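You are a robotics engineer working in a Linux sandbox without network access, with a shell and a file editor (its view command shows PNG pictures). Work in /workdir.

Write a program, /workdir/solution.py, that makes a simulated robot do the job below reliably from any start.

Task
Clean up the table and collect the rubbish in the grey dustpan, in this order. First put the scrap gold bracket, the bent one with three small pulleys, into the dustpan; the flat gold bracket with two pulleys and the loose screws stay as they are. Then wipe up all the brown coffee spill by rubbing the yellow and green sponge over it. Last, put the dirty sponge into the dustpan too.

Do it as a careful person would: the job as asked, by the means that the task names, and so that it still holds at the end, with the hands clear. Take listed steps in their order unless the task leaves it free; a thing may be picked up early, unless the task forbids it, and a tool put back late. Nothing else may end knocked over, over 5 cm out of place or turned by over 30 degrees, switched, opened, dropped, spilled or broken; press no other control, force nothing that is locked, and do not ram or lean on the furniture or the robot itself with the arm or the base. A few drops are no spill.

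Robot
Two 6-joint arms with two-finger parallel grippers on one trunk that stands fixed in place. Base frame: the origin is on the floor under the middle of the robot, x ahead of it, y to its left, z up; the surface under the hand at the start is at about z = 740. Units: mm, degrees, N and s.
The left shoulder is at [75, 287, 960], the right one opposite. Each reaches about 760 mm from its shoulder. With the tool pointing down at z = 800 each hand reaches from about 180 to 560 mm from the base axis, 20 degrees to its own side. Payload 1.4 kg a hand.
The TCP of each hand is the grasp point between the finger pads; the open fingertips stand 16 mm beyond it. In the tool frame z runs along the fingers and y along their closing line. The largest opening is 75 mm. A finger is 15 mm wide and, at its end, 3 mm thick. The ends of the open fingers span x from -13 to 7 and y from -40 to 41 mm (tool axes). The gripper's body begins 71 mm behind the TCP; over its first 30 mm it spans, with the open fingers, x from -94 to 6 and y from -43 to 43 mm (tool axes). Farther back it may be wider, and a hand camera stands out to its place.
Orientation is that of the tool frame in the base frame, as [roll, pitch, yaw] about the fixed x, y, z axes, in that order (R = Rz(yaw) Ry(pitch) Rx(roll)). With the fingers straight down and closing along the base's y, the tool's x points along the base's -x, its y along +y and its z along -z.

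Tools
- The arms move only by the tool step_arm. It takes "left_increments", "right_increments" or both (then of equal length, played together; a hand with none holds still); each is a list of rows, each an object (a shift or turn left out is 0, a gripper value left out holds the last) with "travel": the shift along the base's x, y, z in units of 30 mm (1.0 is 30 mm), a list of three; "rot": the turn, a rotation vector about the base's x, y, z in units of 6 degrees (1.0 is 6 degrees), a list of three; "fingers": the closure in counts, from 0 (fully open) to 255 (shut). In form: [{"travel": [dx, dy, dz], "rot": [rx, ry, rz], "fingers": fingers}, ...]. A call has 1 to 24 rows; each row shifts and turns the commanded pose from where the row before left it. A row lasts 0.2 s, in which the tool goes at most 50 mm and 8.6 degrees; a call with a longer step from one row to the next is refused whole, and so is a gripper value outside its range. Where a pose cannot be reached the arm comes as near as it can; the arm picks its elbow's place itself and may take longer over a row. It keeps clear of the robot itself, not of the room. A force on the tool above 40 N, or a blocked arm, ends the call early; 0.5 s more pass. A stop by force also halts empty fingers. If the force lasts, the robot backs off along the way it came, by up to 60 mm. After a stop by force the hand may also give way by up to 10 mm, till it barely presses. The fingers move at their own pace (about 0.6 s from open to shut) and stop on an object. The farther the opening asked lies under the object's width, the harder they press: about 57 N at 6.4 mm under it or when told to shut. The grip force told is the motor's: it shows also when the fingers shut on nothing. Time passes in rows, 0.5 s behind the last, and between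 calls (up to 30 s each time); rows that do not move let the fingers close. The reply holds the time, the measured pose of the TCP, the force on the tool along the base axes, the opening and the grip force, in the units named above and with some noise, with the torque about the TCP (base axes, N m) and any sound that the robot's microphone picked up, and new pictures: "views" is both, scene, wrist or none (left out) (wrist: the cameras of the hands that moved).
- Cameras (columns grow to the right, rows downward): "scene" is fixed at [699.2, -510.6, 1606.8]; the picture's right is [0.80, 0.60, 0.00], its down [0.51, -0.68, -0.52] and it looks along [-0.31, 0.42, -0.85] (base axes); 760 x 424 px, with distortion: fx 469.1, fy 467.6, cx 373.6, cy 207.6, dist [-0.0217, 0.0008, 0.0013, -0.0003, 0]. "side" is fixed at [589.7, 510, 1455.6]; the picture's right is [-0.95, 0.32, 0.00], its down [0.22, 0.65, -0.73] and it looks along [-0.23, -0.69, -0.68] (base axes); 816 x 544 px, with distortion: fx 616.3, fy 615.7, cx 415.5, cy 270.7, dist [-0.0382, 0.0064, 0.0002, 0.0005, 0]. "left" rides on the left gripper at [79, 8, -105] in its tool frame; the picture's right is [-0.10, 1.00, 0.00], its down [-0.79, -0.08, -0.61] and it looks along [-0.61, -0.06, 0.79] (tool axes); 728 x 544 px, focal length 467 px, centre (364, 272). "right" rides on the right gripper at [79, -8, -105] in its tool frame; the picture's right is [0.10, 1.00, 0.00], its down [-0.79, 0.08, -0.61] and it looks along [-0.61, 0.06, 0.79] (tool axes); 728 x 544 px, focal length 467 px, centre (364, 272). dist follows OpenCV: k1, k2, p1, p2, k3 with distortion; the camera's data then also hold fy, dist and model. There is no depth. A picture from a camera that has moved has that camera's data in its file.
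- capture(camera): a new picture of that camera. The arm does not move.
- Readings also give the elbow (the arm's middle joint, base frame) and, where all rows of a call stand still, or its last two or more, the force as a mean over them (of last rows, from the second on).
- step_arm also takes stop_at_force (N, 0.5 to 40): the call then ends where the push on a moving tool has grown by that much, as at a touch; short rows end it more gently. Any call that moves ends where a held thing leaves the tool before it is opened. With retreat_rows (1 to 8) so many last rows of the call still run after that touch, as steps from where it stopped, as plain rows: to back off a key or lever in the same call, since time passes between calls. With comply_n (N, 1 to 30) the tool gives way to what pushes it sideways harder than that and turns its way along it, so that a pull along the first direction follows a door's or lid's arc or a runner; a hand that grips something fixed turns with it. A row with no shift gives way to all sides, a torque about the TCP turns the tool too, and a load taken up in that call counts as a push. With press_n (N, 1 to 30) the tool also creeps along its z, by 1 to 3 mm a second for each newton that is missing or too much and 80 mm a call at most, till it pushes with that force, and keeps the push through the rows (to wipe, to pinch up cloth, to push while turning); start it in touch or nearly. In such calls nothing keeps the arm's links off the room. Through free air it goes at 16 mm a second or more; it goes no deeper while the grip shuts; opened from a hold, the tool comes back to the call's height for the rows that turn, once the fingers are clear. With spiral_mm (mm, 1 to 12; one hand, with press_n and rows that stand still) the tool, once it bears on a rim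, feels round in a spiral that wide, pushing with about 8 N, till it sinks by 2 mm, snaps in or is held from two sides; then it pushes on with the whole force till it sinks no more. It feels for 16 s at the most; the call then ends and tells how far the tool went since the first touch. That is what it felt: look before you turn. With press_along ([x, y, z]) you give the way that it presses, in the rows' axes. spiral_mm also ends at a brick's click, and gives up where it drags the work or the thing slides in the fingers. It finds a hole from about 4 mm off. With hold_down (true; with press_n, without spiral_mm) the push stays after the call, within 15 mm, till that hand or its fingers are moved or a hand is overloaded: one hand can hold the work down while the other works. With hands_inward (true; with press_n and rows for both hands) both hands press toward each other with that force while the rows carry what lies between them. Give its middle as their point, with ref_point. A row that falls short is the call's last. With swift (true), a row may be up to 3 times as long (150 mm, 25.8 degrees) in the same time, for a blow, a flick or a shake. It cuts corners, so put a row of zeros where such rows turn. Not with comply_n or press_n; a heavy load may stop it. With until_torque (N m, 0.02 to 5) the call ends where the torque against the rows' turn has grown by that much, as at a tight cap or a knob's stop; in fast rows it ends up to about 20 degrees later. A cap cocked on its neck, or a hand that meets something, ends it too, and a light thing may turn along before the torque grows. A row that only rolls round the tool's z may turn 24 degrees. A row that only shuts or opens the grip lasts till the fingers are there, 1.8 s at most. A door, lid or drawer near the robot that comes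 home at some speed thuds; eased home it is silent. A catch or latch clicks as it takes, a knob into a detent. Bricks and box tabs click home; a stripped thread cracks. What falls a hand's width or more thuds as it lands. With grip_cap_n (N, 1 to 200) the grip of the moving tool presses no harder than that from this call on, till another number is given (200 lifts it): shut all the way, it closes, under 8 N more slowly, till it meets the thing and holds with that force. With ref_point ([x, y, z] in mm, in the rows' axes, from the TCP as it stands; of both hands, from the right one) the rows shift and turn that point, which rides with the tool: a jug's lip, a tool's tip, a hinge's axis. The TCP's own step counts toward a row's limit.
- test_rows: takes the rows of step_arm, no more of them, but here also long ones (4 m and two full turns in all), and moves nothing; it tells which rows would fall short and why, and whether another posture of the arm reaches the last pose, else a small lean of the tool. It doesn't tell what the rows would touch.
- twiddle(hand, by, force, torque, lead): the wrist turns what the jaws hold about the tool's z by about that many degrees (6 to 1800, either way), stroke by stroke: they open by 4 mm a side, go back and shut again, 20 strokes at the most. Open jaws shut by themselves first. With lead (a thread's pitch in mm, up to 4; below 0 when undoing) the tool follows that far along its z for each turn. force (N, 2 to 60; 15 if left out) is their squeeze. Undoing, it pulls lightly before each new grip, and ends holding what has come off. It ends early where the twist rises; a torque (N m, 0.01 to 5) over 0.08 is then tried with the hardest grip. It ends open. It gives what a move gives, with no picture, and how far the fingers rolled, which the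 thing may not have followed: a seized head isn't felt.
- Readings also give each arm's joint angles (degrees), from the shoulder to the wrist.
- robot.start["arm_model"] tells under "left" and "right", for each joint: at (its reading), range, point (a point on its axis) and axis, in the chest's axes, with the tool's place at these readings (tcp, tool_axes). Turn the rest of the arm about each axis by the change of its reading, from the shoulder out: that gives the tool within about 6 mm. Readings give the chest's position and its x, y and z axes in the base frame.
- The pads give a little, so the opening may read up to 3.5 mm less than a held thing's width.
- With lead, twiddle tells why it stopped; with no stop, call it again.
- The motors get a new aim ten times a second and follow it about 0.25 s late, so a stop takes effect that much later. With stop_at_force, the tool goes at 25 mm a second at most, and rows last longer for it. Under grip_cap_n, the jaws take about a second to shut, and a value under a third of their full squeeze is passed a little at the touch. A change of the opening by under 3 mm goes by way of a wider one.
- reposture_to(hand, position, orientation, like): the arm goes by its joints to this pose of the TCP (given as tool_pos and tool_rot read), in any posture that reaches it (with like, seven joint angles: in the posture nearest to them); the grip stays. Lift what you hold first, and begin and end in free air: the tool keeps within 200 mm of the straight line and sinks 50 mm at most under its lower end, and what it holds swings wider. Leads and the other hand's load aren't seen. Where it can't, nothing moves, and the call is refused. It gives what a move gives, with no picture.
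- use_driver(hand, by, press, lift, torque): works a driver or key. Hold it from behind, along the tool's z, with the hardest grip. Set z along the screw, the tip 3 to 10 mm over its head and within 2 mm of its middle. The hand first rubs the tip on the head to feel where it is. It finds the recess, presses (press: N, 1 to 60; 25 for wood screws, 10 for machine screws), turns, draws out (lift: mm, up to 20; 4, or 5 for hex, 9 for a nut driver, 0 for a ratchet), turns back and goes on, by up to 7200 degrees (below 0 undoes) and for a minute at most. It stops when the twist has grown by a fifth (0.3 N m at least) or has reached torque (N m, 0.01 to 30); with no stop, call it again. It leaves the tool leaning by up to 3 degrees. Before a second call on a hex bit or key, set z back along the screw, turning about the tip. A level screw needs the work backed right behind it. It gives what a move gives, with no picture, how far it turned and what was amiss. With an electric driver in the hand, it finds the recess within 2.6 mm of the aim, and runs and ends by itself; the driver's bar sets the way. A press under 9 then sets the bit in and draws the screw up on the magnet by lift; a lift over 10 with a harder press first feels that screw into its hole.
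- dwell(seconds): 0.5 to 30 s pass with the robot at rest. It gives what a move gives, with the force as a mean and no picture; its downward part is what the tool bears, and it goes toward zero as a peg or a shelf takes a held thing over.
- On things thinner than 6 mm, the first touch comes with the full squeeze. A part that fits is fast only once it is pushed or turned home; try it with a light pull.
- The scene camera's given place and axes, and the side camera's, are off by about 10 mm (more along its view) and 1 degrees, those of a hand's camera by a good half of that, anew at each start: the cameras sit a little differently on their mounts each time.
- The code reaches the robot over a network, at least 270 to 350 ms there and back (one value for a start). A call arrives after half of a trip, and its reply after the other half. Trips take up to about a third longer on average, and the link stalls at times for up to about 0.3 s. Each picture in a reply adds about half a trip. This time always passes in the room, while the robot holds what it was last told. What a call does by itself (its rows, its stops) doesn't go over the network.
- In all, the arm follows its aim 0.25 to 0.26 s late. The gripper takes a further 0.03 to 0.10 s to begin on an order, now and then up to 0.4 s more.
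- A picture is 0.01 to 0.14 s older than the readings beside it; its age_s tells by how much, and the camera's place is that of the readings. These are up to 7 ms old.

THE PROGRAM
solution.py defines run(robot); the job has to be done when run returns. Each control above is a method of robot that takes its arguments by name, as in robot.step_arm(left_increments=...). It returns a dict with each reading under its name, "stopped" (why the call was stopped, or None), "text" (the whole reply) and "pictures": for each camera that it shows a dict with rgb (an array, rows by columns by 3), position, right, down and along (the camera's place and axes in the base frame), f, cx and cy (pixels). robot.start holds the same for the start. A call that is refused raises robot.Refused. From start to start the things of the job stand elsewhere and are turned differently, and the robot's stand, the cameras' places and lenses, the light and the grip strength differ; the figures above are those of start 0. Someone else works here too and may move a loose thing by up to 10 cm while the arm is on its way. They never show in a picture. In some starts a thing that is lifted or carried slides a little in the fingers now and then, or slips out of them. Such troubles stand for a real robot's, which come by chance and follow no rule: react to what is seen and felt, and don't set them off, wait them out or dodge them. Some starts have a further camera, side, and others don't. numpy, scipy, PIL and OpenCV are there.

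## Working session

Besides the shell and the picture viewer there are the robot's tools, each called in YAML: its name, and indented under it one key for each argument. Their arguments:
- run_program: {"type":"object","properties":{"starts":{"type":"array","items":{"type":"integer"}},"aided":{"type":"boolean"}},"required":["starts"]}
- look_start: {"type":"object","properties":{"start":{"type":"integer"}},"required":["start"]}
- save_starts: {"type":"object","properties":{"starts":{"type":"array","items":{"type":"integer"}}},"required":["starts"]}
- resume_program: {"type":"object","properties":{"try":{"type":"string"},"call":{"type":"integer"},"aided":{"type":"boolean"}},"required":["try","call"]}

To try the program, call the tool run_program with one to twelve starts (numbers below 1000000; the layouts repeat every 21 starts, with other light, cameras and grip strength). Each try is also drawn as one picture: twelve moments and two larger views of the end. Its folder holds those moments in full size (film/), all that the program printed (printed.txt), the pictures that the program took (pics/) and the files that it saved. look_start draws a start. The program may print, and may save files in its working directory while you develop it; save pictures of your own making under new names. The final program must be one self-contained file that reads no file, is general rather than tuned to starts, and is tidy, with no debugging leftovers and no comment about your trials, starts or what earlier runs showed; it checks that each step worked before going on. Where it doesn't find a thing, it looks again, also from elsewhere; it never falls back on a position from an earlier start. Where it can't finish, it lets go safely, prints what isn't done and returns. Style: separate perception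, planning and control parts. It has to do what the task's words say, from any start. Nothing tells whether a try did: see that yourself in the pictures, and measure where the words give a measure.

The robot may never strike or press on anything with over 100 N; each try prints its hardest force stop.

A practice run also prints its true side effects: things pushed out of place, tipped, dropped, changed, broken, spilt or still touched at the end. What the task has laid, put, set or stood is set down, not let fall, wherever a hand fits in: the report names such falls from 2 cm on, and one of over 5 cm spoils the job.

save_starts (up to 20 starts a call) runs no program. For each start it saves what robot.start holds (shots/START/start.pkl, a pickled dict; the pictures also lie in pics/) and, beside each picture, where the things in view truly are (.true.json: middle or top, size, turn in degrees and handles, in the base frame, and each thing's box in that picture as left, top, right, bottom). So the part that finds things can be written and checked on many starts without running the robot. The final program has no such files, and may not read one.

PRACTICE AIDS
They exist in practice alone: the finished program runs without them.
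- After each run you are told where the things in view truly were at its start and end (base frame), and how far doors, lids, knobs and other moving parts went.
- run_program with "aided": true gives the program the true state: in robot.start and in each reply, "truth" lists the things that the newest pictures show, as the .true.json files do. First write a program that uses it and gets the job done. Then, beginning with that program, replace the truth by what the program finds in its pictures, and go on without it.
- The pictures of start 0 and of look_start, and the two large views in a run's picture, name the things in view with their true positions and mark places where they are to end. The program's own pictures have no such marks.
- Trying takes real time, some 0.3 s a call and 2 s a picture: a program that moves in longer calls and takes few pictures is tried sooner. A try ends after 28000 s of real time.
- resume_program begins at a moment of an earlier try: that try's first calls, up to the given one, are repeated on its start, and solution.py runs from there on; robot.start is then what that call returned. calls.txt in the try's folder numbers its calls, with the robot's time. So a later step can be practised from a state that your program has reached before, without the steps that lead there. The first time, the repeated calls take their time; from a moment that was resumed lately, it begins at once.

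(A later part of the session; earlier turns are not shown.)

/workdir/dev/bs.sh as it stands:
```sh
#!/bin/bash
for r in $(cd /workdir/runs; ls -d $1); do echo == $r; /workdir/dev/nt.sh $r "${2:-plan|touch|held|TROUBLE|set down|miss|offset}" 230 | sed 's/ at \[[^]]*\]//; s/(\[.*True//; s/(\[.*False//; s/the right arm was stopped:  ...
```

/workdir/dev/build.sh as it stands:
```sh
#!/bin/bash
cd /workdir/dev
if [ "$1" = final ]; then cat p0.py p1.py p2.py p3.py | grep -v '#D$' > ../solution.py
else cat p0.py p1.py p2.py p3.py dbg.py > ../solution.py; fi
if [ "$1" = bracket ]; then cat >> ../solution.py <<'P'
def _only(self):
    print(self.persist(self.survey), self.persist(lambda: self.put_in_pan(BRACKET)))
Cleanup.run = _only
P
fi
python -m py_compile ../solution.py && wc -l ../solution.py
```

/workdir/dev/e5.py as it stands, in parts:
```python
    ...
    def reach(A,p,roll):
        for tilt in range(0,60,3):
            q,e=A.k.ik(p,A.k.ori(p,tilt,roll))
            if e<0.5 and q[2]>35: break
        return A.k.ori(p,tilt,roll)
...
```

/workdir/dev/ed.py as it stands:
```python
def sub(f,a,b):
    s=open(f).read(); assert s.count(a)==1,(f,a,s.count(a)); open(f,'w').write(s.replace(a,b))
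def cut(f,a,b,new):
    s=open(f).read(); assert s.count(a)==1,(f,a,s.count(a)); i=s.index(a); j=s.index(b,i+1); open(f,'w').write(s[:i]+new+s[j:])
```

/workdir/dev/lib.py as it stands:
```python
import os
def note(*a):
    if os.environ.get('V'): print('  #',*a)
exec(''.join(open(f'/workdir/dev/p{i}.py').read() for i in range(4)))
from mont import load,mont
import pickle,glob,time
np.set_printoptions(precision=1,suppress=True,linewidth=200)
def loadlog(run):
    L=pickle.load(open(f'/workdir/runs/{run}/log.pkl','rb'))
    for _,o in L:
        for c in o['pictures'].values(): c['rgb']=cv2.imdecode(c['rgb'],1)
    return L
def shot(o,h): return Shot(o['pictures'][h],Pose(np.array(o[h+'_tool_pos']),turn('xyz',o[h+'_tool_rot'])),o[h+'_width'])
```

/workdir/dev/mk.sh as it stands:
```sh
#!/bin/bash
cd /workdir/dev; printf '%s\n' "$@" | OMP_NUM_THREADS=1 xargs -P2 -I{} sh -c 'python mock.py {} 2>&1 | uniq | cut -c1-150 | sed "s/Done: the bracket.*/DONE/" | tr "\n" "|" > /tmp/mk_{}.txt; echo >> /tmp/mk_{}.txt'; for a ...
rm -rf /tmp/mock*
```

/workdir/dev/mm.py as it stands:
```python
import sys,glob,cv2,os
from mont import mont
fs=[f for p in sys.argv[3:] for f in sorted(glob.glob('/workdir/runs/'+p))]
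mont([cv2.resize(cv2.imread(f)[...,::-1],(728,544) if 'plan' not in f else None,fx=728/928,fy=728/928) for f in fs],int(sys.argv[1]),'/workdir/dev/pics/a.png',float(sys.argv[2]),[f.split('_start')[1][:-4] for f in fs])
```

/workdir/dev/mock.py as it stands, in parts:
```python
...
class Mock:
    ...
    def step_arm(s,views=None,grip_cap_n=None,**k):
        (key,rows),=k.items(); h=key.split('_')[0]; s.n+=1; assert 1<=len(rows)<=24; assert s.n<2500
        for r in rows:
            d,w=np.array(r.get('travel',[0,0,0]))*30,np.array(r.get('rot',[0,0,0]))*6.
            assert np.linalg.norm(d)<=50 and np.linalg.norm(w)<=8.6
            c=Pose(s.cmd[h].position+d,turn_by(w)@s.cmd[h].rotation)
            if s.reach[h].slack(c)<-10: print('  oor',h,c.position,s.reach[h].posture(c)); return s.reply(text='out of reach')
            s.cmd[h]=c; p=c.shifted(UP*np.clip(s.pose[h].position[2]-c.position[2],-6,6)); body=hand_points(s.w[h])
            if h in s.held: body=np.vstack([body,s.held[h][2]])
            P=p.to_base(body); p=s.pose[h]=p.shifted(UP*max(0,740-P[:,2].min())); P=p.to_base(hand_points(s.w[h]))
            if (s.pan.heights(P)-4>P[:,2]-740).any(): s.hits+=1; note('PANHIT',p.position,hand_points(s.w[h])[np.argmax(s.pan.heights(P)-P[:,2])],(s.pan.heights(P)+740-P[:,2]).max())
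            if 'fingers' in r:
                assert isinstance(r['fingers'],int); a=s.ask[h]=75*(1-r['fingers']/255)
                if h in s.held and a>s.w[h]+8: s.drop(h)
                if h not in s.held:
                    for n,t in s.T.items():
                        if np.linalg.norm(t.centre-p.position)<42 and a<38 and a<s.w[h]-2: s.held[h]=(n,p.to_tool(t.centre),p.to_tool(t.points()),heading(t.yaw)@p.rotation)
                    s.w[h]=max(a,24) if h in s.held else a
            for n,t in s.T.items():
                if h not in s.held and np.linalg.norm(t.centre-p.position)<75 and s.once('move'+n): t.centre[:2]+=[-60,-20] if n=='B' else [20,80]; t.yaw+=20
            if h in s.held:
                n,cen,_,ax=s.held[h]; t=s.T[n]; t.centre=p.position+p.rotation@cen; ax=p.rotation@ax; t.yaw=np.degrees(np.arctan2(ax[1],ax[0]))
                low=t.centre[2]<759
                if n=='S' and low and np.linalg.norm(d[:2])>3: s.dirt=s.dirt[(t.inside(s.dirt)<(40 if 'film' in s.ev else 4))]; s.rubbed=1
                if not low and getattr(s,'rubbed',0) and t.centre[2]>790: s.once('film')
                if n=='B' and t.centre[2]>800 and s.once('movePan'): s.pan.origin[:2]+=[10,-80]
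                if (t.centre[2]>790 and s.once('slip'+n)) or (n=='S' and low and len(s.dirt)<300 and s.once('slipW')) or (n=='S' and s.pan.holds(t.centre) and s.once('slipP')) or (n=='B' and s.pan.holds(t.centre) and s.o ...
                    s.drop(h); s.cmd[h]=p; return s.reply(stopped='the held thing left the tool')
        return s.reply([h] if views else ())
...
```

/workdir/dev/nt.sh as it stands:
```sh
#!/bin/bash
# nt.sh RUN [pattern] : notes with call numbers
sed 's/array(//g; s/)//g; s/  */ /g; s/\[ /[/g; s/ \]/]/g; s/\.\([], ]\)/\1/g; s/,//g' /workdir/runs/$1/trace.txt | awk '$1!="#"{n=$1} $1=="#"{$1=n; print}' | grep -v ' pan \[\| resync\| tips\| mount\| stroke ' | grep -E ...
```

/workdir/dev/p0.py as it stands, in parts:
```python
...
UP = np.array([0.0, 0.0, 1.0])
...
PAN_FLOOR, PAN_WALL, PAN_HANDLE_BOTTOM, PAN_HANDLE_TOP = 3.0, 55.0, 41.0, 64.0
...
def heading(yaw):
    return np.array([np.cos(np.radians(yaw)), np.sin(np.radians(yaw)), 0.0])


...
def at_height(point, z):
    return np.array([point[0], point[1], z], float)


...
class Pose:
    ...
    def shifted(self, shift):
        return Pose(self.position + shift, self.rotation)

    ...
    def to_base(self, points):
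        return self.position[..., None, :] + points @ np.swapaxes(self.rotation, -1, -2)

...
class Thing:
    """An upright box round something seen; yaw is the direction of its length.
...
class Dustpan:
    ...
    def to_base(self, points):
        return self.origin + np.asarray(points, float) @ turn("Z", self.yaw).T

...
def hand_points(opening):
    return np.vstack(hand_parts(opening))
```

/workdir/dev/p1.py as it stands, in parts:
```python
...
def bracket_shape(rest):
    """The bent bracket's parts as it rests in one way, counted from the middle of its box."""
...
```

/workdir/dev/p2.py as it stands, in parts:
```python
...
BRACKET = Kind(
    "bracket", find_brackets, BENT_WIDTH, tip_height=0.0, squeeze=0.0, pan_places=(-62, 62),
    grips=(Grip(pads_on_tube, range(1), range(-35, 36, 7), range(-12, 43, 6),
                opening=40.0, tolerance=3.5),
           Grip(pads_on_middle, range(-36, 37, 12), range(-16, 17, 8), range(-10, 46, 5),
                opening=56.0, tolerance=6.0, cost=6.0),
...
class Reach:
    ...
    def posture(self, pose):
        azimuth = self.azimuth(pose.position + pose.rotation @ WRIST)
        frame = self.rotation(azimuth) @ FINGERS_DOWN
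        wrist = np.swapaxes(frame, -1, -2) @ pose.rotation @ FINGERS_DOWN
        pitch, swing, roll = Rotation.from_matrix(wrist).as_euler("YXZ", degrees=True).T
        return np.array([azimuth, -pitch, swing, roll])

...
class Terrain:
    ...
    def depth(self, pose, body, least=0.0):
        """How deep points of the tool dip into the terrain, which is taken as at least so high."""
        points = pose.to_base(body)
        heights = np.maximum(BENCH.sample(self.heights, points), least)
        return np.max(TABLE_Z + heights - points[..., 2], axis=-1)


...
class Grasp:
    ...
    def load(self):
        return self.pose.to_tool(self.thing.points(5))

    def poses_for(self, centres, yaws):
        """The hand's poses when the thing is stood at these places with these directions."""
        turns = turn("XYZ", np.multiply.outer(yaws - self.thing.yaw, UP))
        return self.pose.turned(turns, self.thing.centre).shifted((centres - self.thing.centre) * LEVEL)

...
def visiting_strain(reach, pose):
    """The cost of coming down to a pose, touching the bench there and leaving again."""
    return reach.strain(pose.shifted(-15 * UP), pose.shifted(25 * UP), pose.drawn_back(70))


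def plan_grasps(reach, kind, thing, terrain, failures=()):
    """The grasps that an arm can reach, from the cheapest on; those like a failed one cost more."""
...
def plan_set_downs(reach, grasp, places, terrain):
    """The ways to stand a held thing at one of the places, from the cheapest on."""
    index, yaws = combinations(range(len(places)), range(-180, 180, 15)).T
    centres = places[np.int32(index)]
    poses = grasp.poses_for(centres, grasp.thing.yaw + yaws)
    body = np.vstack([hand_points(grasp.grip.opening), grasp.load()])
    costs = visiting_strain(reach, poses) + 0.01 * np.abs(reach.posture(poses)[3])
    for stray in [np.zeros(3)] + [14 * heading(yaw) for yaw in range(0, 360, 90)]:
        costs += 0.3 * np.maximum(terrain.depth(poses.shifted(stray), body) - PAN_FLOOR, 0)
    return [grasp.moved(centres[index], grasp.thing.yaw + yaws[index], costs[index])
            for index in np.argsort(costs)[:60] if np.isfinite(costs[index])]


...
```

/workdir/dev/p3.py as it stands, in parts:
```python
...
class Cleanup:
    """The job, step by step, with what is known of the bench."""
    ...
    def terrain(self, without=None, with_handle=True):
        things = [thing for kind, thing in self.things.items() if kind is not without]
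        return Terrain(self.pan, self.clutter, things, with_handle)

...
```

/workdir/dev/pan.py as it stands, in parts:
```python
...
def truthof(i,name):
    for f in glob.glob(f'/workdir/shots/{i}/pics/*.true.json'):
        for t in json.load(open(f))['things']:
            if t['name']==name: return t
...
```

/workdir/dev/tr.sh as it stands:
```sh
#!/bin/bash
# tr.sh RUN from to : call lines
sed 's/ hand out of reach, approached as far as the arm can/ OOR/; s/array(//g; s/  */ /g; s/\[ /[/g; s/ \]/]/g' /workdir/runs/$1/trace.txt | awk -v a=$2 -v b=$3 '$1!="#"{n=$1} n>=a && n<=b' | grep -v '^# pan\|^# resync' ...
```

```bash
cd /workdir/dev && python - <<'E'
from ed import *
sub('mock.py','''                    s.w[h]=max(a,24) if h in s.held else a''','''                s.w[h]=max(a,24) if h in s.held else a''')
E
cat > t6.py <<'E'
from lib import *
from pan import truthof
class R: pass
i=8
r=R(); r.start=load(i); J=Cleanup(r)
tp=truthof(i,'dustpan'); tb=truthof(i,'three pulley bracket')
J.pan=Dustpan(at_height(tp['centre'],740),tp['yaw']); L,a=J.arms
b=Thing(at_height(tb['centre'],753.5),tb['yaw']-16,(62,33,27),shape=bracket_shape((0,0)))
g=[g for g in plan_grasps(a.reach,BRACKET,b,J.terrain()) if g.grip.opening==56][0]; T=J.terrain()
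for pl in ([38,-62,0],[38,62,0],[38,-50,0],[38,50,0]):
  print(pl)
  for y in range(-60,180,15):
    p=g.poses_for(J.pan.to_base(pl),b.yaw+y); S=[np.zeros(3)] + [14 * heading(yaw) for yaw in range(0, 360, 90)]
    print(y,a.reach.posture(p),'%.1f'%visiting_strain(a.reach,p),np.array([T.depth(p.shifted(s),hand_points(56)) for s in S]),np.array([T.depth(p.shifted(s),g.load()) for s in S]))
E
python t6.py
```

```text
[38, -62, 0]
-60 [  22.2   -8.3  -45.  -112.9] inf [24.2  6.2 24.2 34.5 20.2] [ 3.  3. 20. 23.  3.]
-45 [ 21.8   7.2 -45.1 -91.1] 9.4 [20.8 13.8 25.6 30.5 16. ] [ 3.   3.  15.  11.4  3. ]
-30 [ 20.   22.5 -40.7 -68.9] 0.0 [16.8  8.2 20.8 27.1 12. ] [ 3.  3. 10. 10.  3.]
-15 [ 16.6  34.5 -31.8 -48.8] 0.0 [ 9.   3.  13.  22.6  4.2] [ 3.  3. 15. 25.  3.]
0 [ 11.6  42.1 -19.4 -31.4] inf [ 4.2  3.  10.7 13.8  3. ] [10.   3.  20.  34.2  6. ]
15 [  5.7  45.4  -4.8 -16. ] inf [3.  3.  3.  4.8 3. ] [12.6  3.  15.  40.2  8.6]
30 [-0.3 44.7 10.1 -1.2] inf [ 3.   3.   3.  10.7  3. ] [14.4  3.  19.2 37.  10.4]
45 [-5.4 40.1 23.7 14.3] 17.5 [ 3.   3.   3.  19.4  3. ] [ 9.4  3.  14.2 34.6  4.6]
60 [-9.  31.6 34.7 31.6] 0.0 [ 6.7  3.  10.7 20.1  3. ] [10.   3.  10.  38.4  5.2]
75 [-11.   19.3  42.1  51.2] 0.0 [ 3.8  3.   8.6 21.9  3. ] [11.8  3.  15.  39.4  7.8]
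90 [-11.6   4.6  45.4  72.3] 0.0 [ 3.   3.   5.1 25.8  3. ] [14.4  3.  18.4 37.   9.6]
105 [-11.   -9.9  44.7  92.7] 1.2 [ 3.   3.   3.  25.8  3. ] [ 6.2  3.  15.  33.8  3. ]
120 [ -9.4 -22.   40.9 110.4] inf [ 3.   3.   4.8 23.4  3. ] [ 3.  3. 20. 23.  3.]
135 [ -7.2 -31.   35.2 125. ] inf [ 3.   3.   3.  16.8  3. ] [ 3.   3.  15.  11.4  3. ]
150 [ -4.6 -37.4  28.2 137. ] inf [ 3.   3.   3.  10.2  3. ] [ 3.  3. 10. 10.  3.]
165 [ -1.5 -41.6  20.6 147.1] inf [3.  3.  3.  3.1 3. ] [ 3.  3. 15. 25.  3.]
[38, 62, 0]
-60 [  16.    -2.1  -45.5 -104.1] inf [21.6 25.  21.6 46.6 21.6] [10.  34.2 20.   3.   6. ]
-45 [ 15.3  13.5 -43.9 -82.2] 0.0 [46.6 46.6 46.6 43.6 46.6] [ 3. 25. 15.  3.  3.]
-30 [ 13.7  27.2 -38.1 -61.5] 0.0 [40.5 43.6 40.5 20.9 40.5] [ 3. 10. 10.  3.  3.]
-15 [ 11.1  37.1 -28.6 -43.6] 0.0 [37.6 37.6 22.6 37.6 34.6] [ 3.  11.4 15.   3.   3. ]
0 [  7.6  43.  -16.7 -28.3] 0.0 [31.5 31.5 34.6 31.5 26.5] [ 3. 23. 20.  3.  3.]
15 [  3.7  45.5  -3.4 -14.6] 0.0 [ 3.   3.  11.5 13.4  3. ] [ 6.2 33.8 15.   3.   3. ]
30 [-0.2 44.7 10.  -1.3] 0.0 [3.  3.  3.  3.1 3. ] [14.4 37.  18.4  3.   9.6]
45 [-3.6 40.7 22.6 12.8] 0.0 [3. 3. 3. 3. 3.] [11.8 39.4 15.   3.   7.8]
60 [-6.1 33.2 33.2 28.7] 0.0 [ 3.  10.1  3.   3.   3. ] [10.  38.4 10.   3.   5.2]
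75 [-7.7 22.  40.9 47.1] 0.0 [ 3.  21.3  3.   3.   3. ] [ 9.4 34.6 14.2  3.   4.6]
90 [-8.3  7.9 45.  67.7] 0.0 [ 3.  24.6  5.9  3.   3. ] [14.4 37.  19.2  3.  10.4]
105 [-8.  -7.  45.1 88.6] 3.6 [ 3.  27.   3.3  3.   3. ] [12.6 40.2 15.   3.   8.6]
120 [ -7.  -20.   41.8 107.4] inf [ 7.8 31.2 12.1  3.   3.4] [10.  34.2 20.   3.   6. ]
135 [ -5.5 -29.9  36.1 123.1] inf [16.  31.9 20.8  3.  11.2] [ 3. 25. 15.  3.  3.]
150 [ -3.5 -36.9  28.9 136. ] inf [20.  35.1 24.8  7.  16. ] [ 3. 10. 10.  3.  3.]
165 [ -1.2 -41.5  20.9 146.8] inf [20.2 35.3 24.2 13.  16.2] [ 3.  11.4 15.   3.   3. ]
[38, -50, 0]
-60 [  21.4   -7.5  -45.1 -111.8] inf [11.2  5.5 11.2 24.2 10.4] [ 3.   3.  20.   3.8  3. ]
-45 [ 20.9   8.1 -45.  -89.9] 3.8 [13.8  4.4 16.2 25.   9.8] [ 3.  3. 15.  3.  3.]
-30 [ 19.1  23.1 -40.4 -67.8] 0.0 [ 9.6  3.  14.4 21.   5.6] [ 3.  3. 10.  3.  3.]
-15 [ 15.8  34.9 -31.4 -48. ] 0.0 [ 3.   3.  10.7 12.8  3. ] [ 3.  3. 15.  3.  3.]
0 [ 11.1  42.2 -19.  -31. ] inf [ 3.   3.  10.7  5.   3. ] [ 3.  3. 20. 15.  3.]
15 [  5.4  45.4  -4.6 -15.8] inf [3. 3. 3. 3. 3.] [ 3.   3.  15.  17.6  3. ]
30 [-0.3 44.7 10.1 -1.2] inf [3. 3. 3. 3. 3.] [ 3.   3.  10.  19.4  3. ]
45 [-5.1 40.2 23.6 14.1] 4.0 [3.  3.  3.  5.7 3. ] [ 3.  3.  3. 12.  3.]
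60 [-8.6 31.8 34.5 31.2] 0.0 [3.  3.  3.  6.7 3. ] [ 3.  3.  3. 15.  3.]
75 [-10.6  19.7  42.   50.7] 0.0 [3. 3. 3. 8. 3.] [ 3.   3.   3.  16.8  3. ]
90 [-11.1   5.   45.3  71.7] 0.0 [3. 3. 3. 4. 3.] [ 3.   3.  10.  19.4  3. ]
105 [-10.6  -9.6  44.8  92.2] 0.3 [3. 3. 3. 3. 3.] [ 3.   3.  15.  11.2  3. ]
120 [ -9.1 -21.8  41.1 110.1] inf [3. 3. 3. 3. 3.] [ 3.   3.  20.   3.8  3. ]
135 [ -7.  -30.9  35.3 124.8] inf [3. 3. 3. 3. 3.] [ 3.  3. 15.  3.  3.]
150 [ -4.4 -37.3  28.3 136.8] inf [3. 3. 3. 3. 3.] [ 3.  3. 10.  3.  3.]
165 [ -1.5 -41.6  20.6 147.1] inf [3. 3. 3. 3. 3.] [ 3.  3. 15.  3.  3.]
[38, 50, 0]
-60 [  16.4   -2.5  -45.5 -104.8] inf [46.6 21.6 46.6 46.6 46.6] [ 3. 15. 20.  3.  3.]
-45 [ 15.8  13.1 -44.  -82.8] 0.0 [43.6 46.6 43.6 40.5 43.6] [ 3.  3. 15.  3.  3.]
-30 [ 14.1  26.9 -38.3 -62. ] 0.0 [25.5 40.5 25.5  8.  25.5] [ 3.  3. 10.  3.  3.]
-15 [ 11.4  36.9 -28.8 -43.9] 0.0 [37.6 37.6 22.6 37.6 34.6] [ 3.  3. 15.  3.  3.]
0 [  7.9  43.  -16.9 -28.5] 0.0 [31.5 31.5 34.6 31.5 26.5] [ 3.   3.8 20.   3.   3. ]
15 [  3.8  45.4  -3.5 -14.7] 0.0 [12.6  3.  15.  23.9  7.8] [ 3.  11.2 15.   3.   3. ]
30 [-0.2 44.7 10.  -1.3] 0.0 [ 3.1  3.   7.9 19.3  3. ] [ 3.  19.4 10.   3.   3. ]
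45 [-3.7 40.7 22.6 12.9] 0.0 [3.  3.  3.  3.2 3. ] [ 3.  16.8  3.   3.   3. ]
60 [-6.3 33.1 33.3 28.9] 0.0 [3. 3. 3. 3. 3.] [ 3. 15.  3.  3.  3.]
75 [-7.9 21.8 41.  47.4] 0.0 [3. 3. 3. 3. 3.] [ 3. 12.  3.  3.  3.]
90 [-8.5  7.6 45.1 68. ] 0.0 [3. 3. 3. 3. 3.] [ 3.  19.4 10.   3.   3. ]
105 [-8.2 -7.2 45.1 88.9] 0.1 [3.  4.3 3.  3.  3. ] [ 3.  17.6 15.   3.   3. ]
120 [ -7.2 -20.2  41.8 107.7] inf [3.  8.5 3.  3.  3. ] [ 3. 15. 20.  3.  3.]
135 [ -5.6 -30.   36.  123.2] inf [ 3.  20.2  6.2  3.   3. ] [ 3.  3. 15.  3.  3.]
150 [ -3.6 -36.9  28.9 136.1] inf [11.2 24.2 15.2  3.   6.4] [ 3.  3. 10.  3.  3.]
165 [ -1.2 -41.5  20.8 146.8] inf [13.  24.  16.2  3.   8.2] [ 3.  3. 15.  3.  3.]
```

```bash
cd /workdir/dev && python - <<'E'
from ed import *
sub('p2.py','pan_places=(-62, 62)','pan_places=(-56, 56)')
sub('p2.py','''    for stray in [np.zeros(3)] + [14 * heading(yaw) for yaw in range(0, 360, 90)]:
        costs += 0.3 * np.maximum(terrain.depth(poses.shifted(stray), body) - PAN_FLOOR, 0)
''','''    strays = [(0 * UP, 1.0)] + [(14 * heading(yaw), 0.3) for yaw in range(0, 360, 90)]
    for stray, weight in strays:
        costs += weight * np.maximum(terrain.depth(poses.shifted(stray), body) - PAN_FLOOR, 0)
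''')
E
python c2.py 012_start0 012_start18 012_start3 012_start8 012_start9 015_start43 015_start44 015_start46 015_start47 | cut -c1-140; ./build.sh bracket && ./mk.sh 4 8
```

```text
012_start0 [53.4 30.5 27. ] cost 26.8 skew 0 [35.  0.] open 40.0 [26, 43, 83] flip False [  10.8   34.3   -7.3 -100.5] slack 42 0.3s
012_start18 [67.  32.4 27. ] cost 48.6 skew 36 [  8. -45.] open 56.0 [276, 41, 74] flip False [ 14.9  43.7 -14.6 -26. ] slack 15 0.3s
012_start3 [55.7 28.8 27. ] cost 25.1 skew 0 [  0. -24.] open 40.0 [24, 29, 63] flip True [11.4 24.  -0.3 -0.7] slack 35 0.3s
012_start8 [62.5 33.  27. ] cost 53.0 skew 36 [ 16. -45.] open 56.0 [54, 46, 74] flip False [ 20.7  42.8 -22.2 -44.3] slack 30 0.3s
012_start9 [56.5 31.2 27. ] cost 15.2 skew 0 [  0. -30.] open 56.0 [24, 11, 52] flip True [13.9 24.2 18.2 34.8] slack 38 0.4s
015_start43 [54.8 32.6 27. ] cost 20.9 skew 0 [-28.  -6.] open 40.0 [20, 35, 85] flip False [14.2 27.1  9.5 96.7] slack 33 0.3s
015_start44 [55.  28.8 27. ] cost 14.3 skew 0 [  0. -30.] open 56.0 [24, 11, 52] flip True [ 29.3  29.3  -6.5 -11.4] slack 33 0.3s
015_start46 [58.3 33.5 27. ] cost 40.0 skew -12 [-16. -40.] open 56.0 [44, 38, 77] flip False [ 7.9 34.7 26.5 56.8] slack 25 0.3s
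015_start47 [54.5 31.8 27. ] cost 14.9 skew 0 [-21.  -6.] open 40.0 [14, 24, 66] flip False [15.1 21.8 -0.7 73. ] slack 30 0.3s
1678 ../solution.py
== 4|None None|  calls 77 dirt 1153 {'B': ([ 46., -66.]), 'S': ([483.,  11.])} fall {'B': 5} panhits 0 unused set() 5s|
== 8|None None|  calls 79 dirt 1135 {'B': ([45., 58.]), 'S': ([-420.,  -13.])} fall {'B': 5} panhits 0 unused set() 5s|
```

run_program:
  starts: [4,25,29,1]
  aided: true

```text
start 4: the program ran to its end; ended at 110 s after 63 calls; force stops 0; side effects: dust sponge was laid on the spill, not wiped over it; picture: runs/021_start4/film.png
truly, at the start (base frame, mm): three pulley bracket middle [671.0, -167.0, 753.0], turned 95.0 degrees; dustpan middle [425.0, -386.0, 772.0], turned 91.0 degrees; sponge middle [406.0, 97.0, 756.0]; sorting tray middle [628.0, -385.0, 750.0], turned -90.0 degrees; dial cord pulley middle [620.0, 72.0, 749.0], turned to -0.0 degrees (shut 0.0, open 360.0); two pulley bracket middle [630.0, 60.0, 746.0], turned -90.0 degrees; snapped dial cord middle [647.0, -96.0, 751.0]; dial cord pulley middle [671.0, -189.0, 744.0], turned to 0.0 degrees (shut 0.0, open 360.0); dial cord pulley middle [680.0, -169.0, 756.0], turned to -0.0 degrees (shut 0.0, open 360.0)
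truly, at the end (base frame, mm): three pulley bracket middle [454.0, -346.0, 757.0], turned -18.0 degrees; dustpan middle [425.0, -386.0, 772.0], turned 91.0 degrees; sponge middle [406.0, 97.0, 756.0]; dial cord pulley middle [449.0, -353.0, 760.0], turned to 1248.3 degrees (shut 0.0, open 360.0); dial cord pulley middle [449.0, -343.0, 751.0], turned to -0.6 degrees (shut 0.0, open 360.0); dial cord pulley middle [434.0, -338.0, 748.0], turned to -0.9 degrees (shut 0.0, open 360.0); sorting tray middle [628.0, -385.0, 750.0], turned -90.0 degrees; 6 mm pan head screw middle [654.0, -115.0, 742.0], turned -150.0 degrees; snapped dial cord middle [672.0, -115.0, 749.0]; 5 mm pan head screw middle [636.0, -87.0, 742.0], turned -81.0 degrees; 6 mm pan head screw middle [639.0, -82.0, 742.0], turned -65.0 degrees; 5 mm pan head screw middle [644.0, -79.0, 742.0], turned 14.0 degrees; 5 mm pan head screw middle [660.0, -89.0, 742.0], turned 15.0 degrees; 6 mm pan head screw middle [672.0, -98.0, 742.0], turned 72.0 degrees; 6 mm pan head screw middle [668.0, -93.0, 742.0], turned 88.0 degrees; 5 mm pan head screw middle [658.0, -81.0, 742.0], turned -21.0 degrees
truly, parts that move: dial cord pulley turns from 0 (shut) to 360 (open) degrees: -0 at the start, -0 to -0 on the way, -0 at the end; dial cord pulley turns from 0 (shut) to 360 (open) degrees: 0 at the start, 0 to 0 on the way, 0 at the end; dial cord pulley turns from 0 (shut) to 360 (open) degrees: -0 at the start, -0 to -0 on the way, -0 at the end; dial cord pulley turns from 0 (shut) to 360 (open) degrees: -0 at the start, -0 to -0 on the way, -0 at the end; dial cord pulley turns from 0 (shut) to 360 (open) degrees: -0 at the start, -0 to -0 on the way, -0 at the end; parts scale tare button slides from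 0 (shut) to 2 (open) mm: -0 at the start, -0 to -0 on the way, -0 at the end; dial cord pulley turns from 0 (shut) to 360 (open) degrees: -0 at the start, -0 to -0 on the way, -0 at the end; dial cord pulley turns from 0 (shut) to 360 (open) degrees: 1248.3 at the start, 1248.3 to 1248.3 on the way, 1248.3 at the end
None None

start 25: the program ran to its end; ended at 145 s after 87 calls; force stops 0; side effects: dust sponge was laid on the spill, not wiped over it; picture: runs/021_start25/film.png
truly, at the start (base frame, mm): three pulley bracket middle [671.0, -167.0, 753.0], turned 95.0 degrees; dustpan middle [425.0, -386.0, 772.0], turned 91.0 degrees; sponge middle [406.0, 97.0, 756.0]; 5 mm pan head screw middle [592.0, -11.0, 742.0], turned 93.0 degrees; 7 mm pan head screw middle [592.0, -23.0, 742.0], turned -39.0 degrees; 7 mm pan head screw middle [599.0, 3.0, 742.0], turned 179.0 degrees; 5 mm pan head screw middle [599.0, -10.0, 742.0], turned 68.0 degrees; 7 mm pan head screw middle [598.0, -22.0, 742.0], turned -36.0 degrees; 8 mm pan head screw middle [606.0, 3.0, 746.0], turned 52.0 degrees; 12.2 mm crowned washer middle [607.0, 2.0, 743.0], turned -19.0 degrees; sorting tray middle [628.0, -385.0, 750.0], turned -90.0 degrees; snapped dial cord middle [647.0, -96.0, 751.0]; 5 mm pan head screw middle [620.0, -55.0, 742.0], turned 107.0 degrees; 5 mm pan head screw middle [603.0, -19.0, 742.0], turned 174.0 degrees; 7 mm pan head screw middle [604.0, -14.0, 742.0], turned 114.0 degrees; 5 mm pan head screw middle [604.0, -26.0, 742.0], turned 119.0 degrees
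truly, at the end (base frame, mm): three pulley bracket middle [354.0, -330.0, 757.0], turned -58.0 degrees; dustpan middle [425.0, -386.0, 772.0], turned 91.0 degrees; sponge middle [406.0, 97.0, 756.0]; dial cord pulley middle [345.0, -332.0, 760.0], turned to 1469.4 degrees (shut 0.0, open 360.0); dial cord pulley middle [352.0, -325.0, 751.0], turned to -0.3 degrees (shut 0.0, open 360.0); dial cord pulley middle [344.0, -311.0, 748.0], turned to -2.3 degrees (shut 0.0, open 360.0); sorting tray middle [628.0, -385.0, 750.0], turned -90.0 degrees; 5 mm pan head screw middle [636.0, -87.0, 742.0], turned -81.0 degrees; 6 mm pan head screw middle [655.0, -105.0, 742.0], turned -138.0 degrees; cross screwdriver middle [605.0, 310.0, 755.0], turned -82.0 degrees; 6 mm pan head screw middle [639.0, -82.0, 742.0], turned -65.0 degrees; snapped dial cord middle [663.0, -104.0, 748.0]; 5 mm pan head screw middle [644.0, -79.0, 742.0], turned 14.0 degrees; split washer middle [629.0, -66.0, 740.0], turned -28.0 degrees; 5 mm pan head screw middle [620.0, -55.0, 742.0], turned 107.0 degrees; 5 mm pan head screw middle [660.0, -89.0, 742.0], turned 15.0 degrees
truly, parts that move: dial cord pulley turns from 0 (shut) to 360 (open) degrees: -0 at the start, -0 to -0 on the way, -0 at the end; dial cord pulley turns from 0 (shut) to 360 (open) degrees: -0 at the start, -0 to -0 on the way, -0 at the end; dial cord pulley turns from 0 (shut) to 360 (open) degrees: 0 at the start, 0 to 0 on the way, 0 at the end; dial cord pulley turns from 0 (shut) to 360 (open) degrees: -0 at the start, -0 to -0 on the way, -0 at the end; dial cord pulley turns from 0 (shut) to 360 (open) degrees: 1470.4 at the start, 1470.4 to 1470.4 on the way, 1470.4 at the end; dial cord pulley turns from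 0 (shut) to 360 (open) degrees: -0.4 at the start, -0.4 to -0.4 on the way, -0.4 at the end; dial cord pulley turns from 0 (shut) to 360 (open) degrees: -2.2 at the start, -2.2 to -2.2 on the way, -2.2 at the end; dial cord pulley turns from 0 (shut) to 360 (open) degrees: 1470.7 at the start, 1470.7 to 1470.7 on the way, 1470.7 at the end
None None

start 29: the program ran to its end; ended at 110 s after 60 calls; force stops 0; side effects: dust sponge was laid on the spill, not wiped over it; picture: runs/021_start29/film.png
truly, at the start (base frame, mm): three pulley bracket middle [677.0, -112.0, 753.0], turned -44.0 degrees; dustpan middle [445.0, -232.0, 772.0], turned -90.0 degrees; sponge middle [432.0, 188.0, 756.0]; sorting tray middle [628.0, -335.0, 750.0], turned -90.0 degrees; 8 mm pan head screw middle [606.0, 53.0, 746.0], turned 52.0 degrees; dial cord pulley middle [669.0, -116.0, 756.0], turned to 0.0 degrees (shut 0.0, open 360.0); dial cord pulley middle [620.0, 122.0, 749.0], turned to -0.0 degrees (shut 0.0, open 360.0); dial cord pulley middle [663.0, -96.0, 744.0], turned to 1.7 degrees (shut 0.0, open 360.0); snapped dial cord middle [647.0, -46.0, 751.0]; dial cord pulley middle [674.0, -107.0, 747.0], turned to -0.0 degrees (shut 0.0, open 360.0); two pulley bracket middle [629.0, 110.0, 746.0], turned -90.0 degrees; 13 mm flat washer middle [623.0, 29.0, 740.0], turned -39.0 degrees
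truly, at the end (base frame, mm): three pulley bracket middle [391.0, -276.0, 757.0], turned 3.0 degrees; dustpan middle [445.0, -232.0, 772.0], turned -90.0 degrees; sponge middle [432.0, 188.0, 756.0]; dial cord pulley middle [388.0, -284.0, 760.0], turned to -0.4 degrees (shut 0.0, open 360.0); dial cord pulley middle [385.0, -275.0, 751.0], turned to 0.3 degrees (shut 0.0, open 360.0); dial cord pulley middle [369.0, -275.0, 748.0], turned to -8.3 degrees (shut 0.0, open 360.0); sorting tray middle [628.0, -335.0, 750.0], turned -90.0 degrees; snapped dial cord middle [645.0, -50.0, 750.0]; 6 mm pan head screw middle [649.0, -60.0, 742.0], turned -81.0 degrees; 5 mm pan head screw middle [636.0, -37.0, 742.0], turned -81.0 degrees; 6 mm pan head screw middle [639.0, -32.0, 742.0], turned -65.0 degrees; 5 mm pan head screw middle [644.0, -29.0, 742.0], turned 14.0 degrees; split washer middle [629.0, -16.0, 740.0], turned -28.0 degrees; 5 mm pan head screw middle [620.0, -5.0, 742.0], turned 107.0 degrees; 5 mm pan head screw middle [660.0, -39.0, 742.0], turned 15.0 degrees; 5 mm pan head screw middle [640.0, -16.0, 742.0], turned -66.0 degrees
truly, parts that move: dial cord pulley turns from 0 (shut) to 360 (open) degrees: 0 at the start, 0 to 0 on the way, 0 at the end; dial cord pulley turns from 0 (shut) to 360 (open) degrees: -0 at the start, -0 to -0 on the way, -0 at the end; dial cord pulley turns from 0 (shut) to 360 (open) degrees: 1.7 at the start, 1.7 to 1.7 on the way, 1.7 at the end; dial cord pulley turns from 0 (shut) to 360 (open) degrees: -0 at the start, -0 to -0 on the way, -0 at the end; dial cord pulley turns from 0 (shut) to 360 (open) degrees: -0 at the start, -0 to -0 on the way, -0 at the end; dial cord pulley turns from 0 (shut) to 360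 (open) degrees: -0 at the start, -0 to -0 on the way, -0 at the end; parts scale tare button slides from 0 (shut) to 2 (open) mm: -0 at the start, -0 to -0 on the way, -0 at the end; dial cord pulley turns from 0 (shut) to 360 (open) degrees: -0.1 at the start, -0.1 to -0.1 on the way, -0.1 at the end
None None

start 1: the program ran to its end; ended at 130 s after 78 calls; force stops 0; side effects: dust sponge was laid on the spill, not wiped over it; picture: runs/021_start1/film.png
truly, at the start (base frame, mm): three pulley bracket middle [673.0, -182.0, 753.0], turned 127.0 degrees; dustpan middle [424.0, -361.0, 772.0], turned 92.0 degrees; sponge middle [360.0, 229.0, 756.0]; dial cord pulley middle [620.0, 122.0, 749.0], turned to -0.0 degrees (shut 0.0, open 360.0)
truly, at the end (base frame, mm): three pulley bracket middle [487.0, -321.0, 757.0], turned 77.0 degrees; dustpan middle [428.0, -362.0, 772.0], turned 92.0 degrees; sponge middle [360.0, 229.0, 756.0]; dial cord pulley middle [495.0, -326.0, 760.0], turned to -1.0 degrees (shut 0.0, open 360.0); dial cord pulley middle [485.0, -326.0, 751.0], turned to 0.7 degrees (shut 0.0, open 360.0); dial cord pulley middle [481.0, -342.0, 748.0], turned to 1.0 degrees (shut 0.0, open 360.0); sorting tray middle [628.0, -335.0, 750.0], turned -90.0 degrees; 6 mm pan head screw middle [646.0, -59.0, 742.0], turned -158.0 degrees; snapped dial cord middle [647.0, -46.0, 751.0]; 5 mm pan head screw middle [636.0, -37.0, 742.0], turned -81.0 degrees; 6 mm pan head screw middle [639.0, -31.0, 742.0], turned -65.0 degrees; 5 mm pan head screw middle [644.0, -29.0, 742.0], turned 14.0 degrees; 5 mm pan head screw middle [660.0, -39.0, 742.0], turned 15.0 degrees; 6 mm pan head screw middle [672.0, -48.0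, 742.0], turned 72.0 degrees; bagged pot washer middle [772.0, -172.0, 741.0], turned -90.0 degrees; 6 mm pan head screw middle [668.0, -43.0, 742.0], turned 88.0 degrees
truly, parts that move: dial cord pulley turns from 0 (shut) to 360 (open) degrees: -0 at the start, -0 to -0 on the way, -0 at the end; dial cord pulley turns from 0 (shut) to 360 (open) degrees: -0 at the start, -0 to -0 on the way, -0 at the end; dial cord pulley turns from 0 (shut) to 360 (open) degrees: -0 at the start, -0 to -0 on the way, -0 at the end; dial cord pulley turns from 0 (shut) to 360 (open) degrees: -0 at the start, -0 to -0 on the way, -0 at the end; dial cord pulley turns from 0 (shut) to 360 (open) degrees: -0 at the start, -0 to -0 on the way, -0 at the end; dial cord pulley turns from 0 (shut) to 360 (open) degrees: 0 at the start, 0 to 0 on the way, 0 at the end; dial cord pulley turns from 0 (shut) to 360 (open) degrees: -0.6 at the start, -0.6 to -0.6 on the way, -0.6 at the end; dial cord pulley turns from 0 (shut) to 360 (open) degrees: 0.5 at the start, 0.5 to 0.5 on the way, 0.5 at the end
None None
```

```bash
cd /workdir/dev && ./bs.sh '021*' 'plan|touch|held|TROUBLE|set down|miss|DOUBT|offset'; ./tr.sh 021_start4 41 46 200 | grep -v '^#'; ./tr.sh 021_start25 64 70 200 | grep -v '^#';  ./tr.sh 021_start1 66 77 200 | grep -v '^#'; python mm.py 4 0.52 '021_start4/*held*' '021_start25/*held*' '021_start29/*held*' '021_start1/*held*'
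```

```text
== 021_start1
27 plan right open 40.0 cost 21.12 posture [14.3 27 9.7 97.2] zxy [112.3 -28 -6] slack 29.67|32 offset [-3.2 -9.4 -3] -0.58|40 touch 0.12 -3.02|41 offset [-2.1 0.1 0.2] -0.31|41 miss [4.1 -2.5 0]|44 offset [2 -0.9 -0.4] -0.04|53 touch -0.48 -3.12|54 offset [-1.7 1.2 0.5] 0.17|54 miss [-0.1 -3.2 0]|58 held 0.25 w 8.7 in hand [12.2 -7.6 7.1] thought [19.7 0 6.1]|58 plan right open 40.0 cost 12.28 posture [9.7 28.1 -10.6 61.1] zxy [66.7 -29.4 -5.6] slack 164.6|60 held 0.25 w 8.7 in hand [12.9 -6.4 2.3] thought [19.7 0 6.1]|71 set down 0.1|
== 021_start25
27 plan right open 56.0 cost 40.99 posture [7.5 37.7 27.7 42.3] zxy [56.2 -8 -45] slack 21.16|31 offset [-2.4 1.8 -4.5] 2.29|39 touch 4.25 -4.47|40 offset [-6.8 -10.1 -0.1] 0.37|40 miss [-4.8 7.7 0]|43 offset [5.3 4.2 -2.4] -1.64|51 touch 2.39 -2.71|52 offset [-3 -0.5 -0.6] 0.75|52 miss [9.5 -3 0]|55 offset [1.3 3.3 -1.4] -0.11|63 touch 1.94 -2.26|64 offset [-0.4 -3.2 -0.9] 0.3|64 miss [-0.5 -4.2 0]|68 held 0.28 w 10.9 in hand [14.4 -4.6 -2.9] thought [3.9 0 6.6]|68 plan right open 56.0 cost 4.66 posture [8.8 -4.1 -46.6 -83.9] zxy [-76.9 -8.5 -46.1] slack 85.21|71 held 0.26 w 10.9 in hand [12.4 -5.4 -8.9] thought [3.9 0 6.6]|81 set down -2.1|
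== 021_start29
27 plan right open 56.0 cost 50.69 posture [20.5 42.7 -22.3 -44.4] zxy [-26.1 16 -45] slack 30.54|31 offset [1.5 -5.8 0.5] -1.23|39 touch 3.57 0.45|40 offset [-5.5 3.5 -1.3] 3.18|40 miss [-0.9 -5.4 0]|44 held 0.30 w 29.2 in hand [3 -5.3 12.3] thought [8.3 -0 6.6]|44 plan right open 56.0 cost 6.6 posture [-11 37.7 32.4 11.8] zxy [19.3 16.9 -45.7] slack 79.6|46 held 0.35 w 29.2 in hand [2.8 0.5 9.5] thought [8.3 -0 6.6]|55 set down 0.2|
== 021_start4
27 plan right open 56.0 cost 40.2 posture [6.9 37.7 27.7 42.3] zxy [55.5 -8 -45] slack 26.5|32 offset [0.4 9.1 -4] 2.63|40 touch 3.75 -3.97|41 offset [-3.7 -8.1 -0.4] -0.9|41 miss [-4.7 1 0]|45 held 0.26 w 8.4 in hand [12.7 -5.1 -0.3] thought [6.6 -0 4.3]|45 plan right open 56.0 cost 4.7 posture [4.1 35.8 -32 -24] zxy [-34.3 -8.9 -45.9] slack 128.88|47 held 0.26 w 8.4 in hand [12.9 -6.1 -8.5] thought [6.6 -0 4.3]|57 set down -0.9|
41 r t 69.3 n 1 p [669.1 -169.4 761.] e [2.5 1. 7.5] [0.2 -0.7 0.2] f [-3.8 -0.6 2.2] w 56.0 0.1 sl 28 
42 r t 78.6 n 12 p [672.1 -168.6 760.6] e [5.5 1.8 11.5] [0.2 -1.3 0.1] f [1.1 0.1 2.5] w 8.5 34.8 sl 28 
43 r t 80.2 n 4 p [672.2 -168.5 760.6] e [5.6 1.9 11.5] [0.2 -1.3 0.2] f [1.4 0. 2.] w 8.5 34.4 sl 28 
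44 r t 82.2 n 6 p [646.4 -186.9 801.6] e [-3. 2.3 -12.] [-0.4 1.3 -0.3] f [10.4 0.3 -2.6] w 8.4 34.7 sl 42 
45 r t 83.2 n 1 p [646.3 -186.8 801.3] e [-3.1 2.4 -12.3] [-0.4 1.3 -0.4] f [7.9 0.2 -1.5] w 8.4 34.5 sl 42 
46 r t 86.9 n 13 p [475.5 -338.6 813.9] e [-1.3 4.5 -5.4] [0.3 1. 0.8] f [5.7 1.2 -2.2] w 8.4 35.1 sl 133 
64 r t 104.5 n 1 p [664.4 -170.8 760.5] e [1.5 -2.6 8.6] [0.3 -0.6 0.] f [-7.7 -1.1 1.6] w 56.1 0.2 sl 27 
65 r t 109.0 n 12 p [666.3 -166.3 759.5] e [3.4 1.9 12.] [0.7 -1. 0.1] f [2.8 0.5 2.] w 11.0 24.2 sl 27 
66 r t 110.6 n 4 p [666.4 -166.2 759.6] e [3.5 2. 12.1] [0.7 -1. 0.2] f [2.7 0. 2.4] w 11.0 24.2 sl 27 
67 r t 112.6 n 6 p [645. -187.5 803.5] e [-1.5 0.2 -9.1] [-0.3 0.7 -0.1] f [12.8 0.5 -2.7] w 10.9 23.8 sl 41 
68 r t 113.7 n 1 p [644.8 -187.6 803.1] e [-1.7 0.1 -9.5] [-0.4 0.8 -0.2] f [7. 1.1 -2.2] w 10.9 23.7 sl 41 
69 r t 119.5 n 24 p [425.4 -310.3 813.6] e [-1.1 0.3 -3.4] [0.5 0.5 -0.] f [5.2 0.5 -2.3] w 10.9 23.5 sl 128 
70 r t 121.2 n 4 p [368. -343.3 802.] e [0.1 0. -4.6] [0.4 0.8 -0.1] f [5.2 0.7 -1.3] w 10.9 23.5 sl 90 
66 r t 110.2 n 1 p [483.9 -296.9 767.2] e [1.8 1.7 2.7] [0.5 -0.3 0.4] f [-0.9 -0.6 2.8] w 8.6 23.2 sl 172 
67 r t 111.2 n 1 p [483.7 -297.3 761.8] e [1.6 1.3 3.3] [0.5 -0.3 0.3] f [1. 0.1 1.8] w 8.6 23.1 sl 172 
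68 r t 112.2 n 1 p [485.1 -297.7 758.7] e [3. 0.9 6.2] [0.3 -0.7 0.3] f [-1.6 -0.5 3.2] w 8.6 23.2 sl 172 
69 r t 113.3 n 1 p [488.4 -298.2 758.1] e [6.3 0.4 11.6] [0. -1.5 0.1] f [-4.8 0.1 6.8] w 8.6 22.9 sl 172 
70 r t 114.4 n 1 p [492.3 -299.6 757.5] e [10.2 -1. 17.] [-0.3 -2.6 -0.2] f [-5.2 0.4 9.8] w 8.6 23.3 sl 172 
71 r t 115.4 n 1 p [493. -299.4 758.1] e [10.9 -0.8 9.8] [-0.4 -2.8 -0.2] f [-1.2 0.2 2.3] w 8.6 22.9 sl 172 
72 r t 116.7 n 2 p [486.3 -300.6 759.2] e [4.2 -2. -1.9] [-0.5 -1.1 -0.2] f [1.1 0.9 -2.4] w 8.6 22.4 sl 172 
73 r t 117.9 n 1 p [481.3 -300.9 759.4] e [-0.8 -2.3 -5.7] [-0.6 0.3 -0.2] f [1.9 0.9 -2.6] w 8.6 22.4 sl 172 
74 r t 118.9 n 1 p [480.8 -300.9 763.6] e [-1.3 -2.3 -5.5] [-0.5 0.3 -0.] f [1.3 0.4 -3.1] w 8.6 22.7 sl 172 
75 r t 120.8 n 4 p [481.1 -301.1 764.1] e [-1. -2.5 -5.] [-0.5 0.2 -0.1] f [1. 0.1 -2.9] w 39.6 0.1 sl 172 
76 r t 122.9 n 6 p [454.4 -293.8 827.9] e [3.2 -1.8 -4.2] [0.2 0. 0.2] f [3.3 0.2 -1.6] w 39.6 0.0 sl 173 
```

View /workdir/dev/pics/a.png

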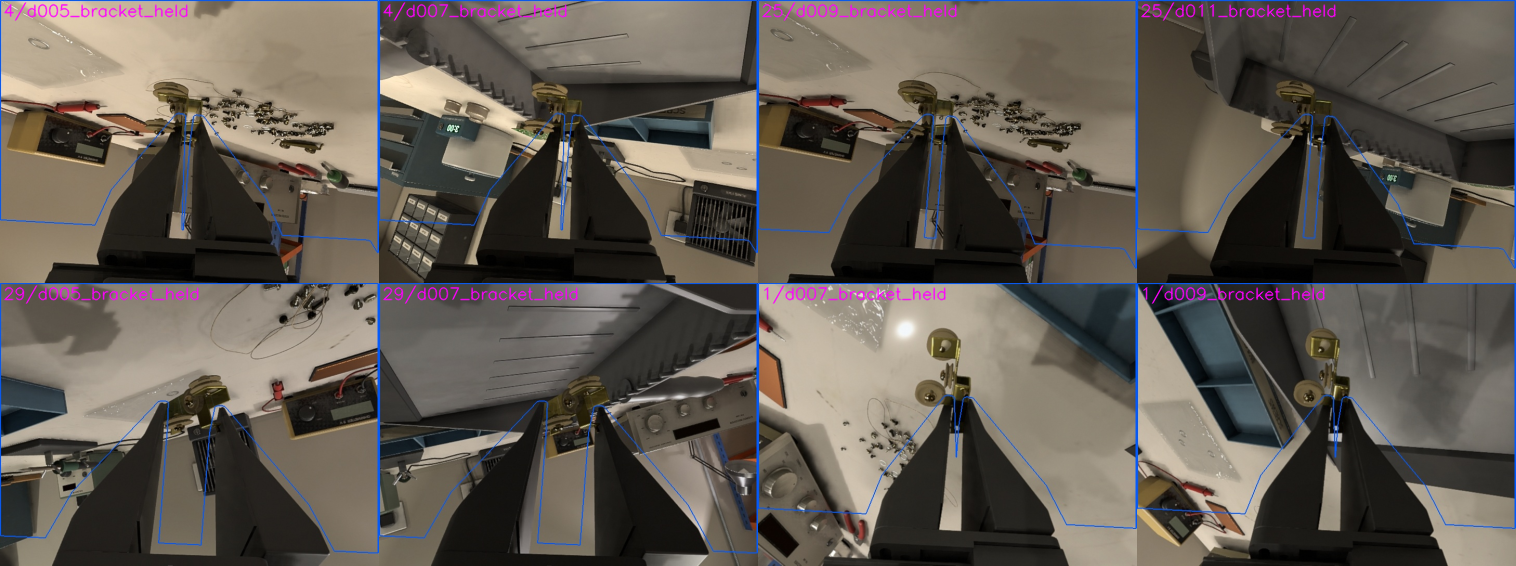

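```bash
cd /workdir/dev && mkdir -p bak/v021 && cp p?.py bak/v021/ && ./build.sh && timeout 560 ./mk.sh 0 1:slipB 2:slipS,moveS 3:moveB 5:movePan 6:noside 7:slipW 9:slipP 10:slipQ 11:film 12:nosponge 18
```

```text
1675 ../solution.py
== 0|DONE|  calls 191 dirt 0 {'B': ([49., 54.]), 'S': ([ 46., -40.])} fall {'B': 5, 'S': 5} panhits 0 unused set() 10s|
== 1:slipB|TROUBLE the right arm was stopped: the held thing left the tool|TROUBLE the bracket is not in the hand|DONE|  calls 226 dirt 0 {'B': ([ 41., -59.]), 'S': ([43., 39.])} fall {'B': 5, 'S': 5} panhits 0 unused set() 12s|
== 2:slipS,moveS|TROUBLE the sponge is no longer where it was seen|TROUBLE the left arm was stopped: the held thing left the tool|DONE|  calls 236 dirt 0 {'B': ([48., 58.]), 'S': ([ 46., -39.])} fall {'B': 5, 'S': 5} panhits 0 unused set() 14s|
== 3:moveB|TROUBLE the bracket is no longer where it was seen|DONE|  calls 162 dirt 0 {'B': ([46., 57.]), 'S': ([ 46., -40.])} fall {'B': 5, 'S': 5} panhits 0 unused set() 9s|
== 5:movePan|PAN DOUBT|DONE|  calls 157 dirt 0 {'B': ([ 47., -72.]), 'S': ([46., 20.])} fall {'B': 5, 'S': 5} panhits 0 unused set() 8s|
== 6:noside|PAN DOUBT|DONE|  calls 204 dirt 0 {'B': ([43., 57.]), 'S': ([ 46., -39.])} fall {'B': 5, 'S': 5} panhits 0 unused {'noside'} 10s|
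== 7:slipW|TROUBLE the left arm was stopped: the held thing left the tool|DONE|  calls 195 dirt 0 {'B': ([48., 43.]), 'S': ([ 45., -41.])} fall {'B': 5, 'S': 5} panhits 0 unused set() 10s|
== 9:slipP|TROUBLE the right arm was stopped: the held thing left the tool|DONE|  calls 227 dirt 0 {'B': ([ 46., -58.]), 'S': ([45., 40.])} fall {'B': 5, 'S': 5} panhits 0 unused set() 12s|
== 10:slipQ|TROUBLE the right arm was stopped: the held thing left the tool|DONE|  calls 224 dirt 0 {'B': ([ 44., -58.]), 'S': ([45., 40.])} fall {'B': 5, 'S': 5} panhits 13 unused set() 13s|
== 11:film|TROUBLE some coffee is left on the table|DONE|  calls 221 dirt 0 {'B': ([46., 55.]), 'S': ([ 46., -40.])} fall {'B': 5, 'S': 5} panhits 0 unused set() 13s|
== 12:nosponge|TROUBLE the sponge was not found|Not done: wipe up the coffee; put the sponge into the dustpan (the sponge was not found).|FINAL STAINS 5311|  calls 233 dirt 1105 {'B': ([46., 51.]), 'S': ([1923.,  -25.])} fall {'B': 5} panhits 0 unused {'nosponge'} 12s|
== 18|DONE|  calls 202 dirt 0 {'B': ([ 44., -54.]), 'S': ([46., 41.])} fall {'B': 5, 'S': 5} panhits 0 unused set() 11s|
```

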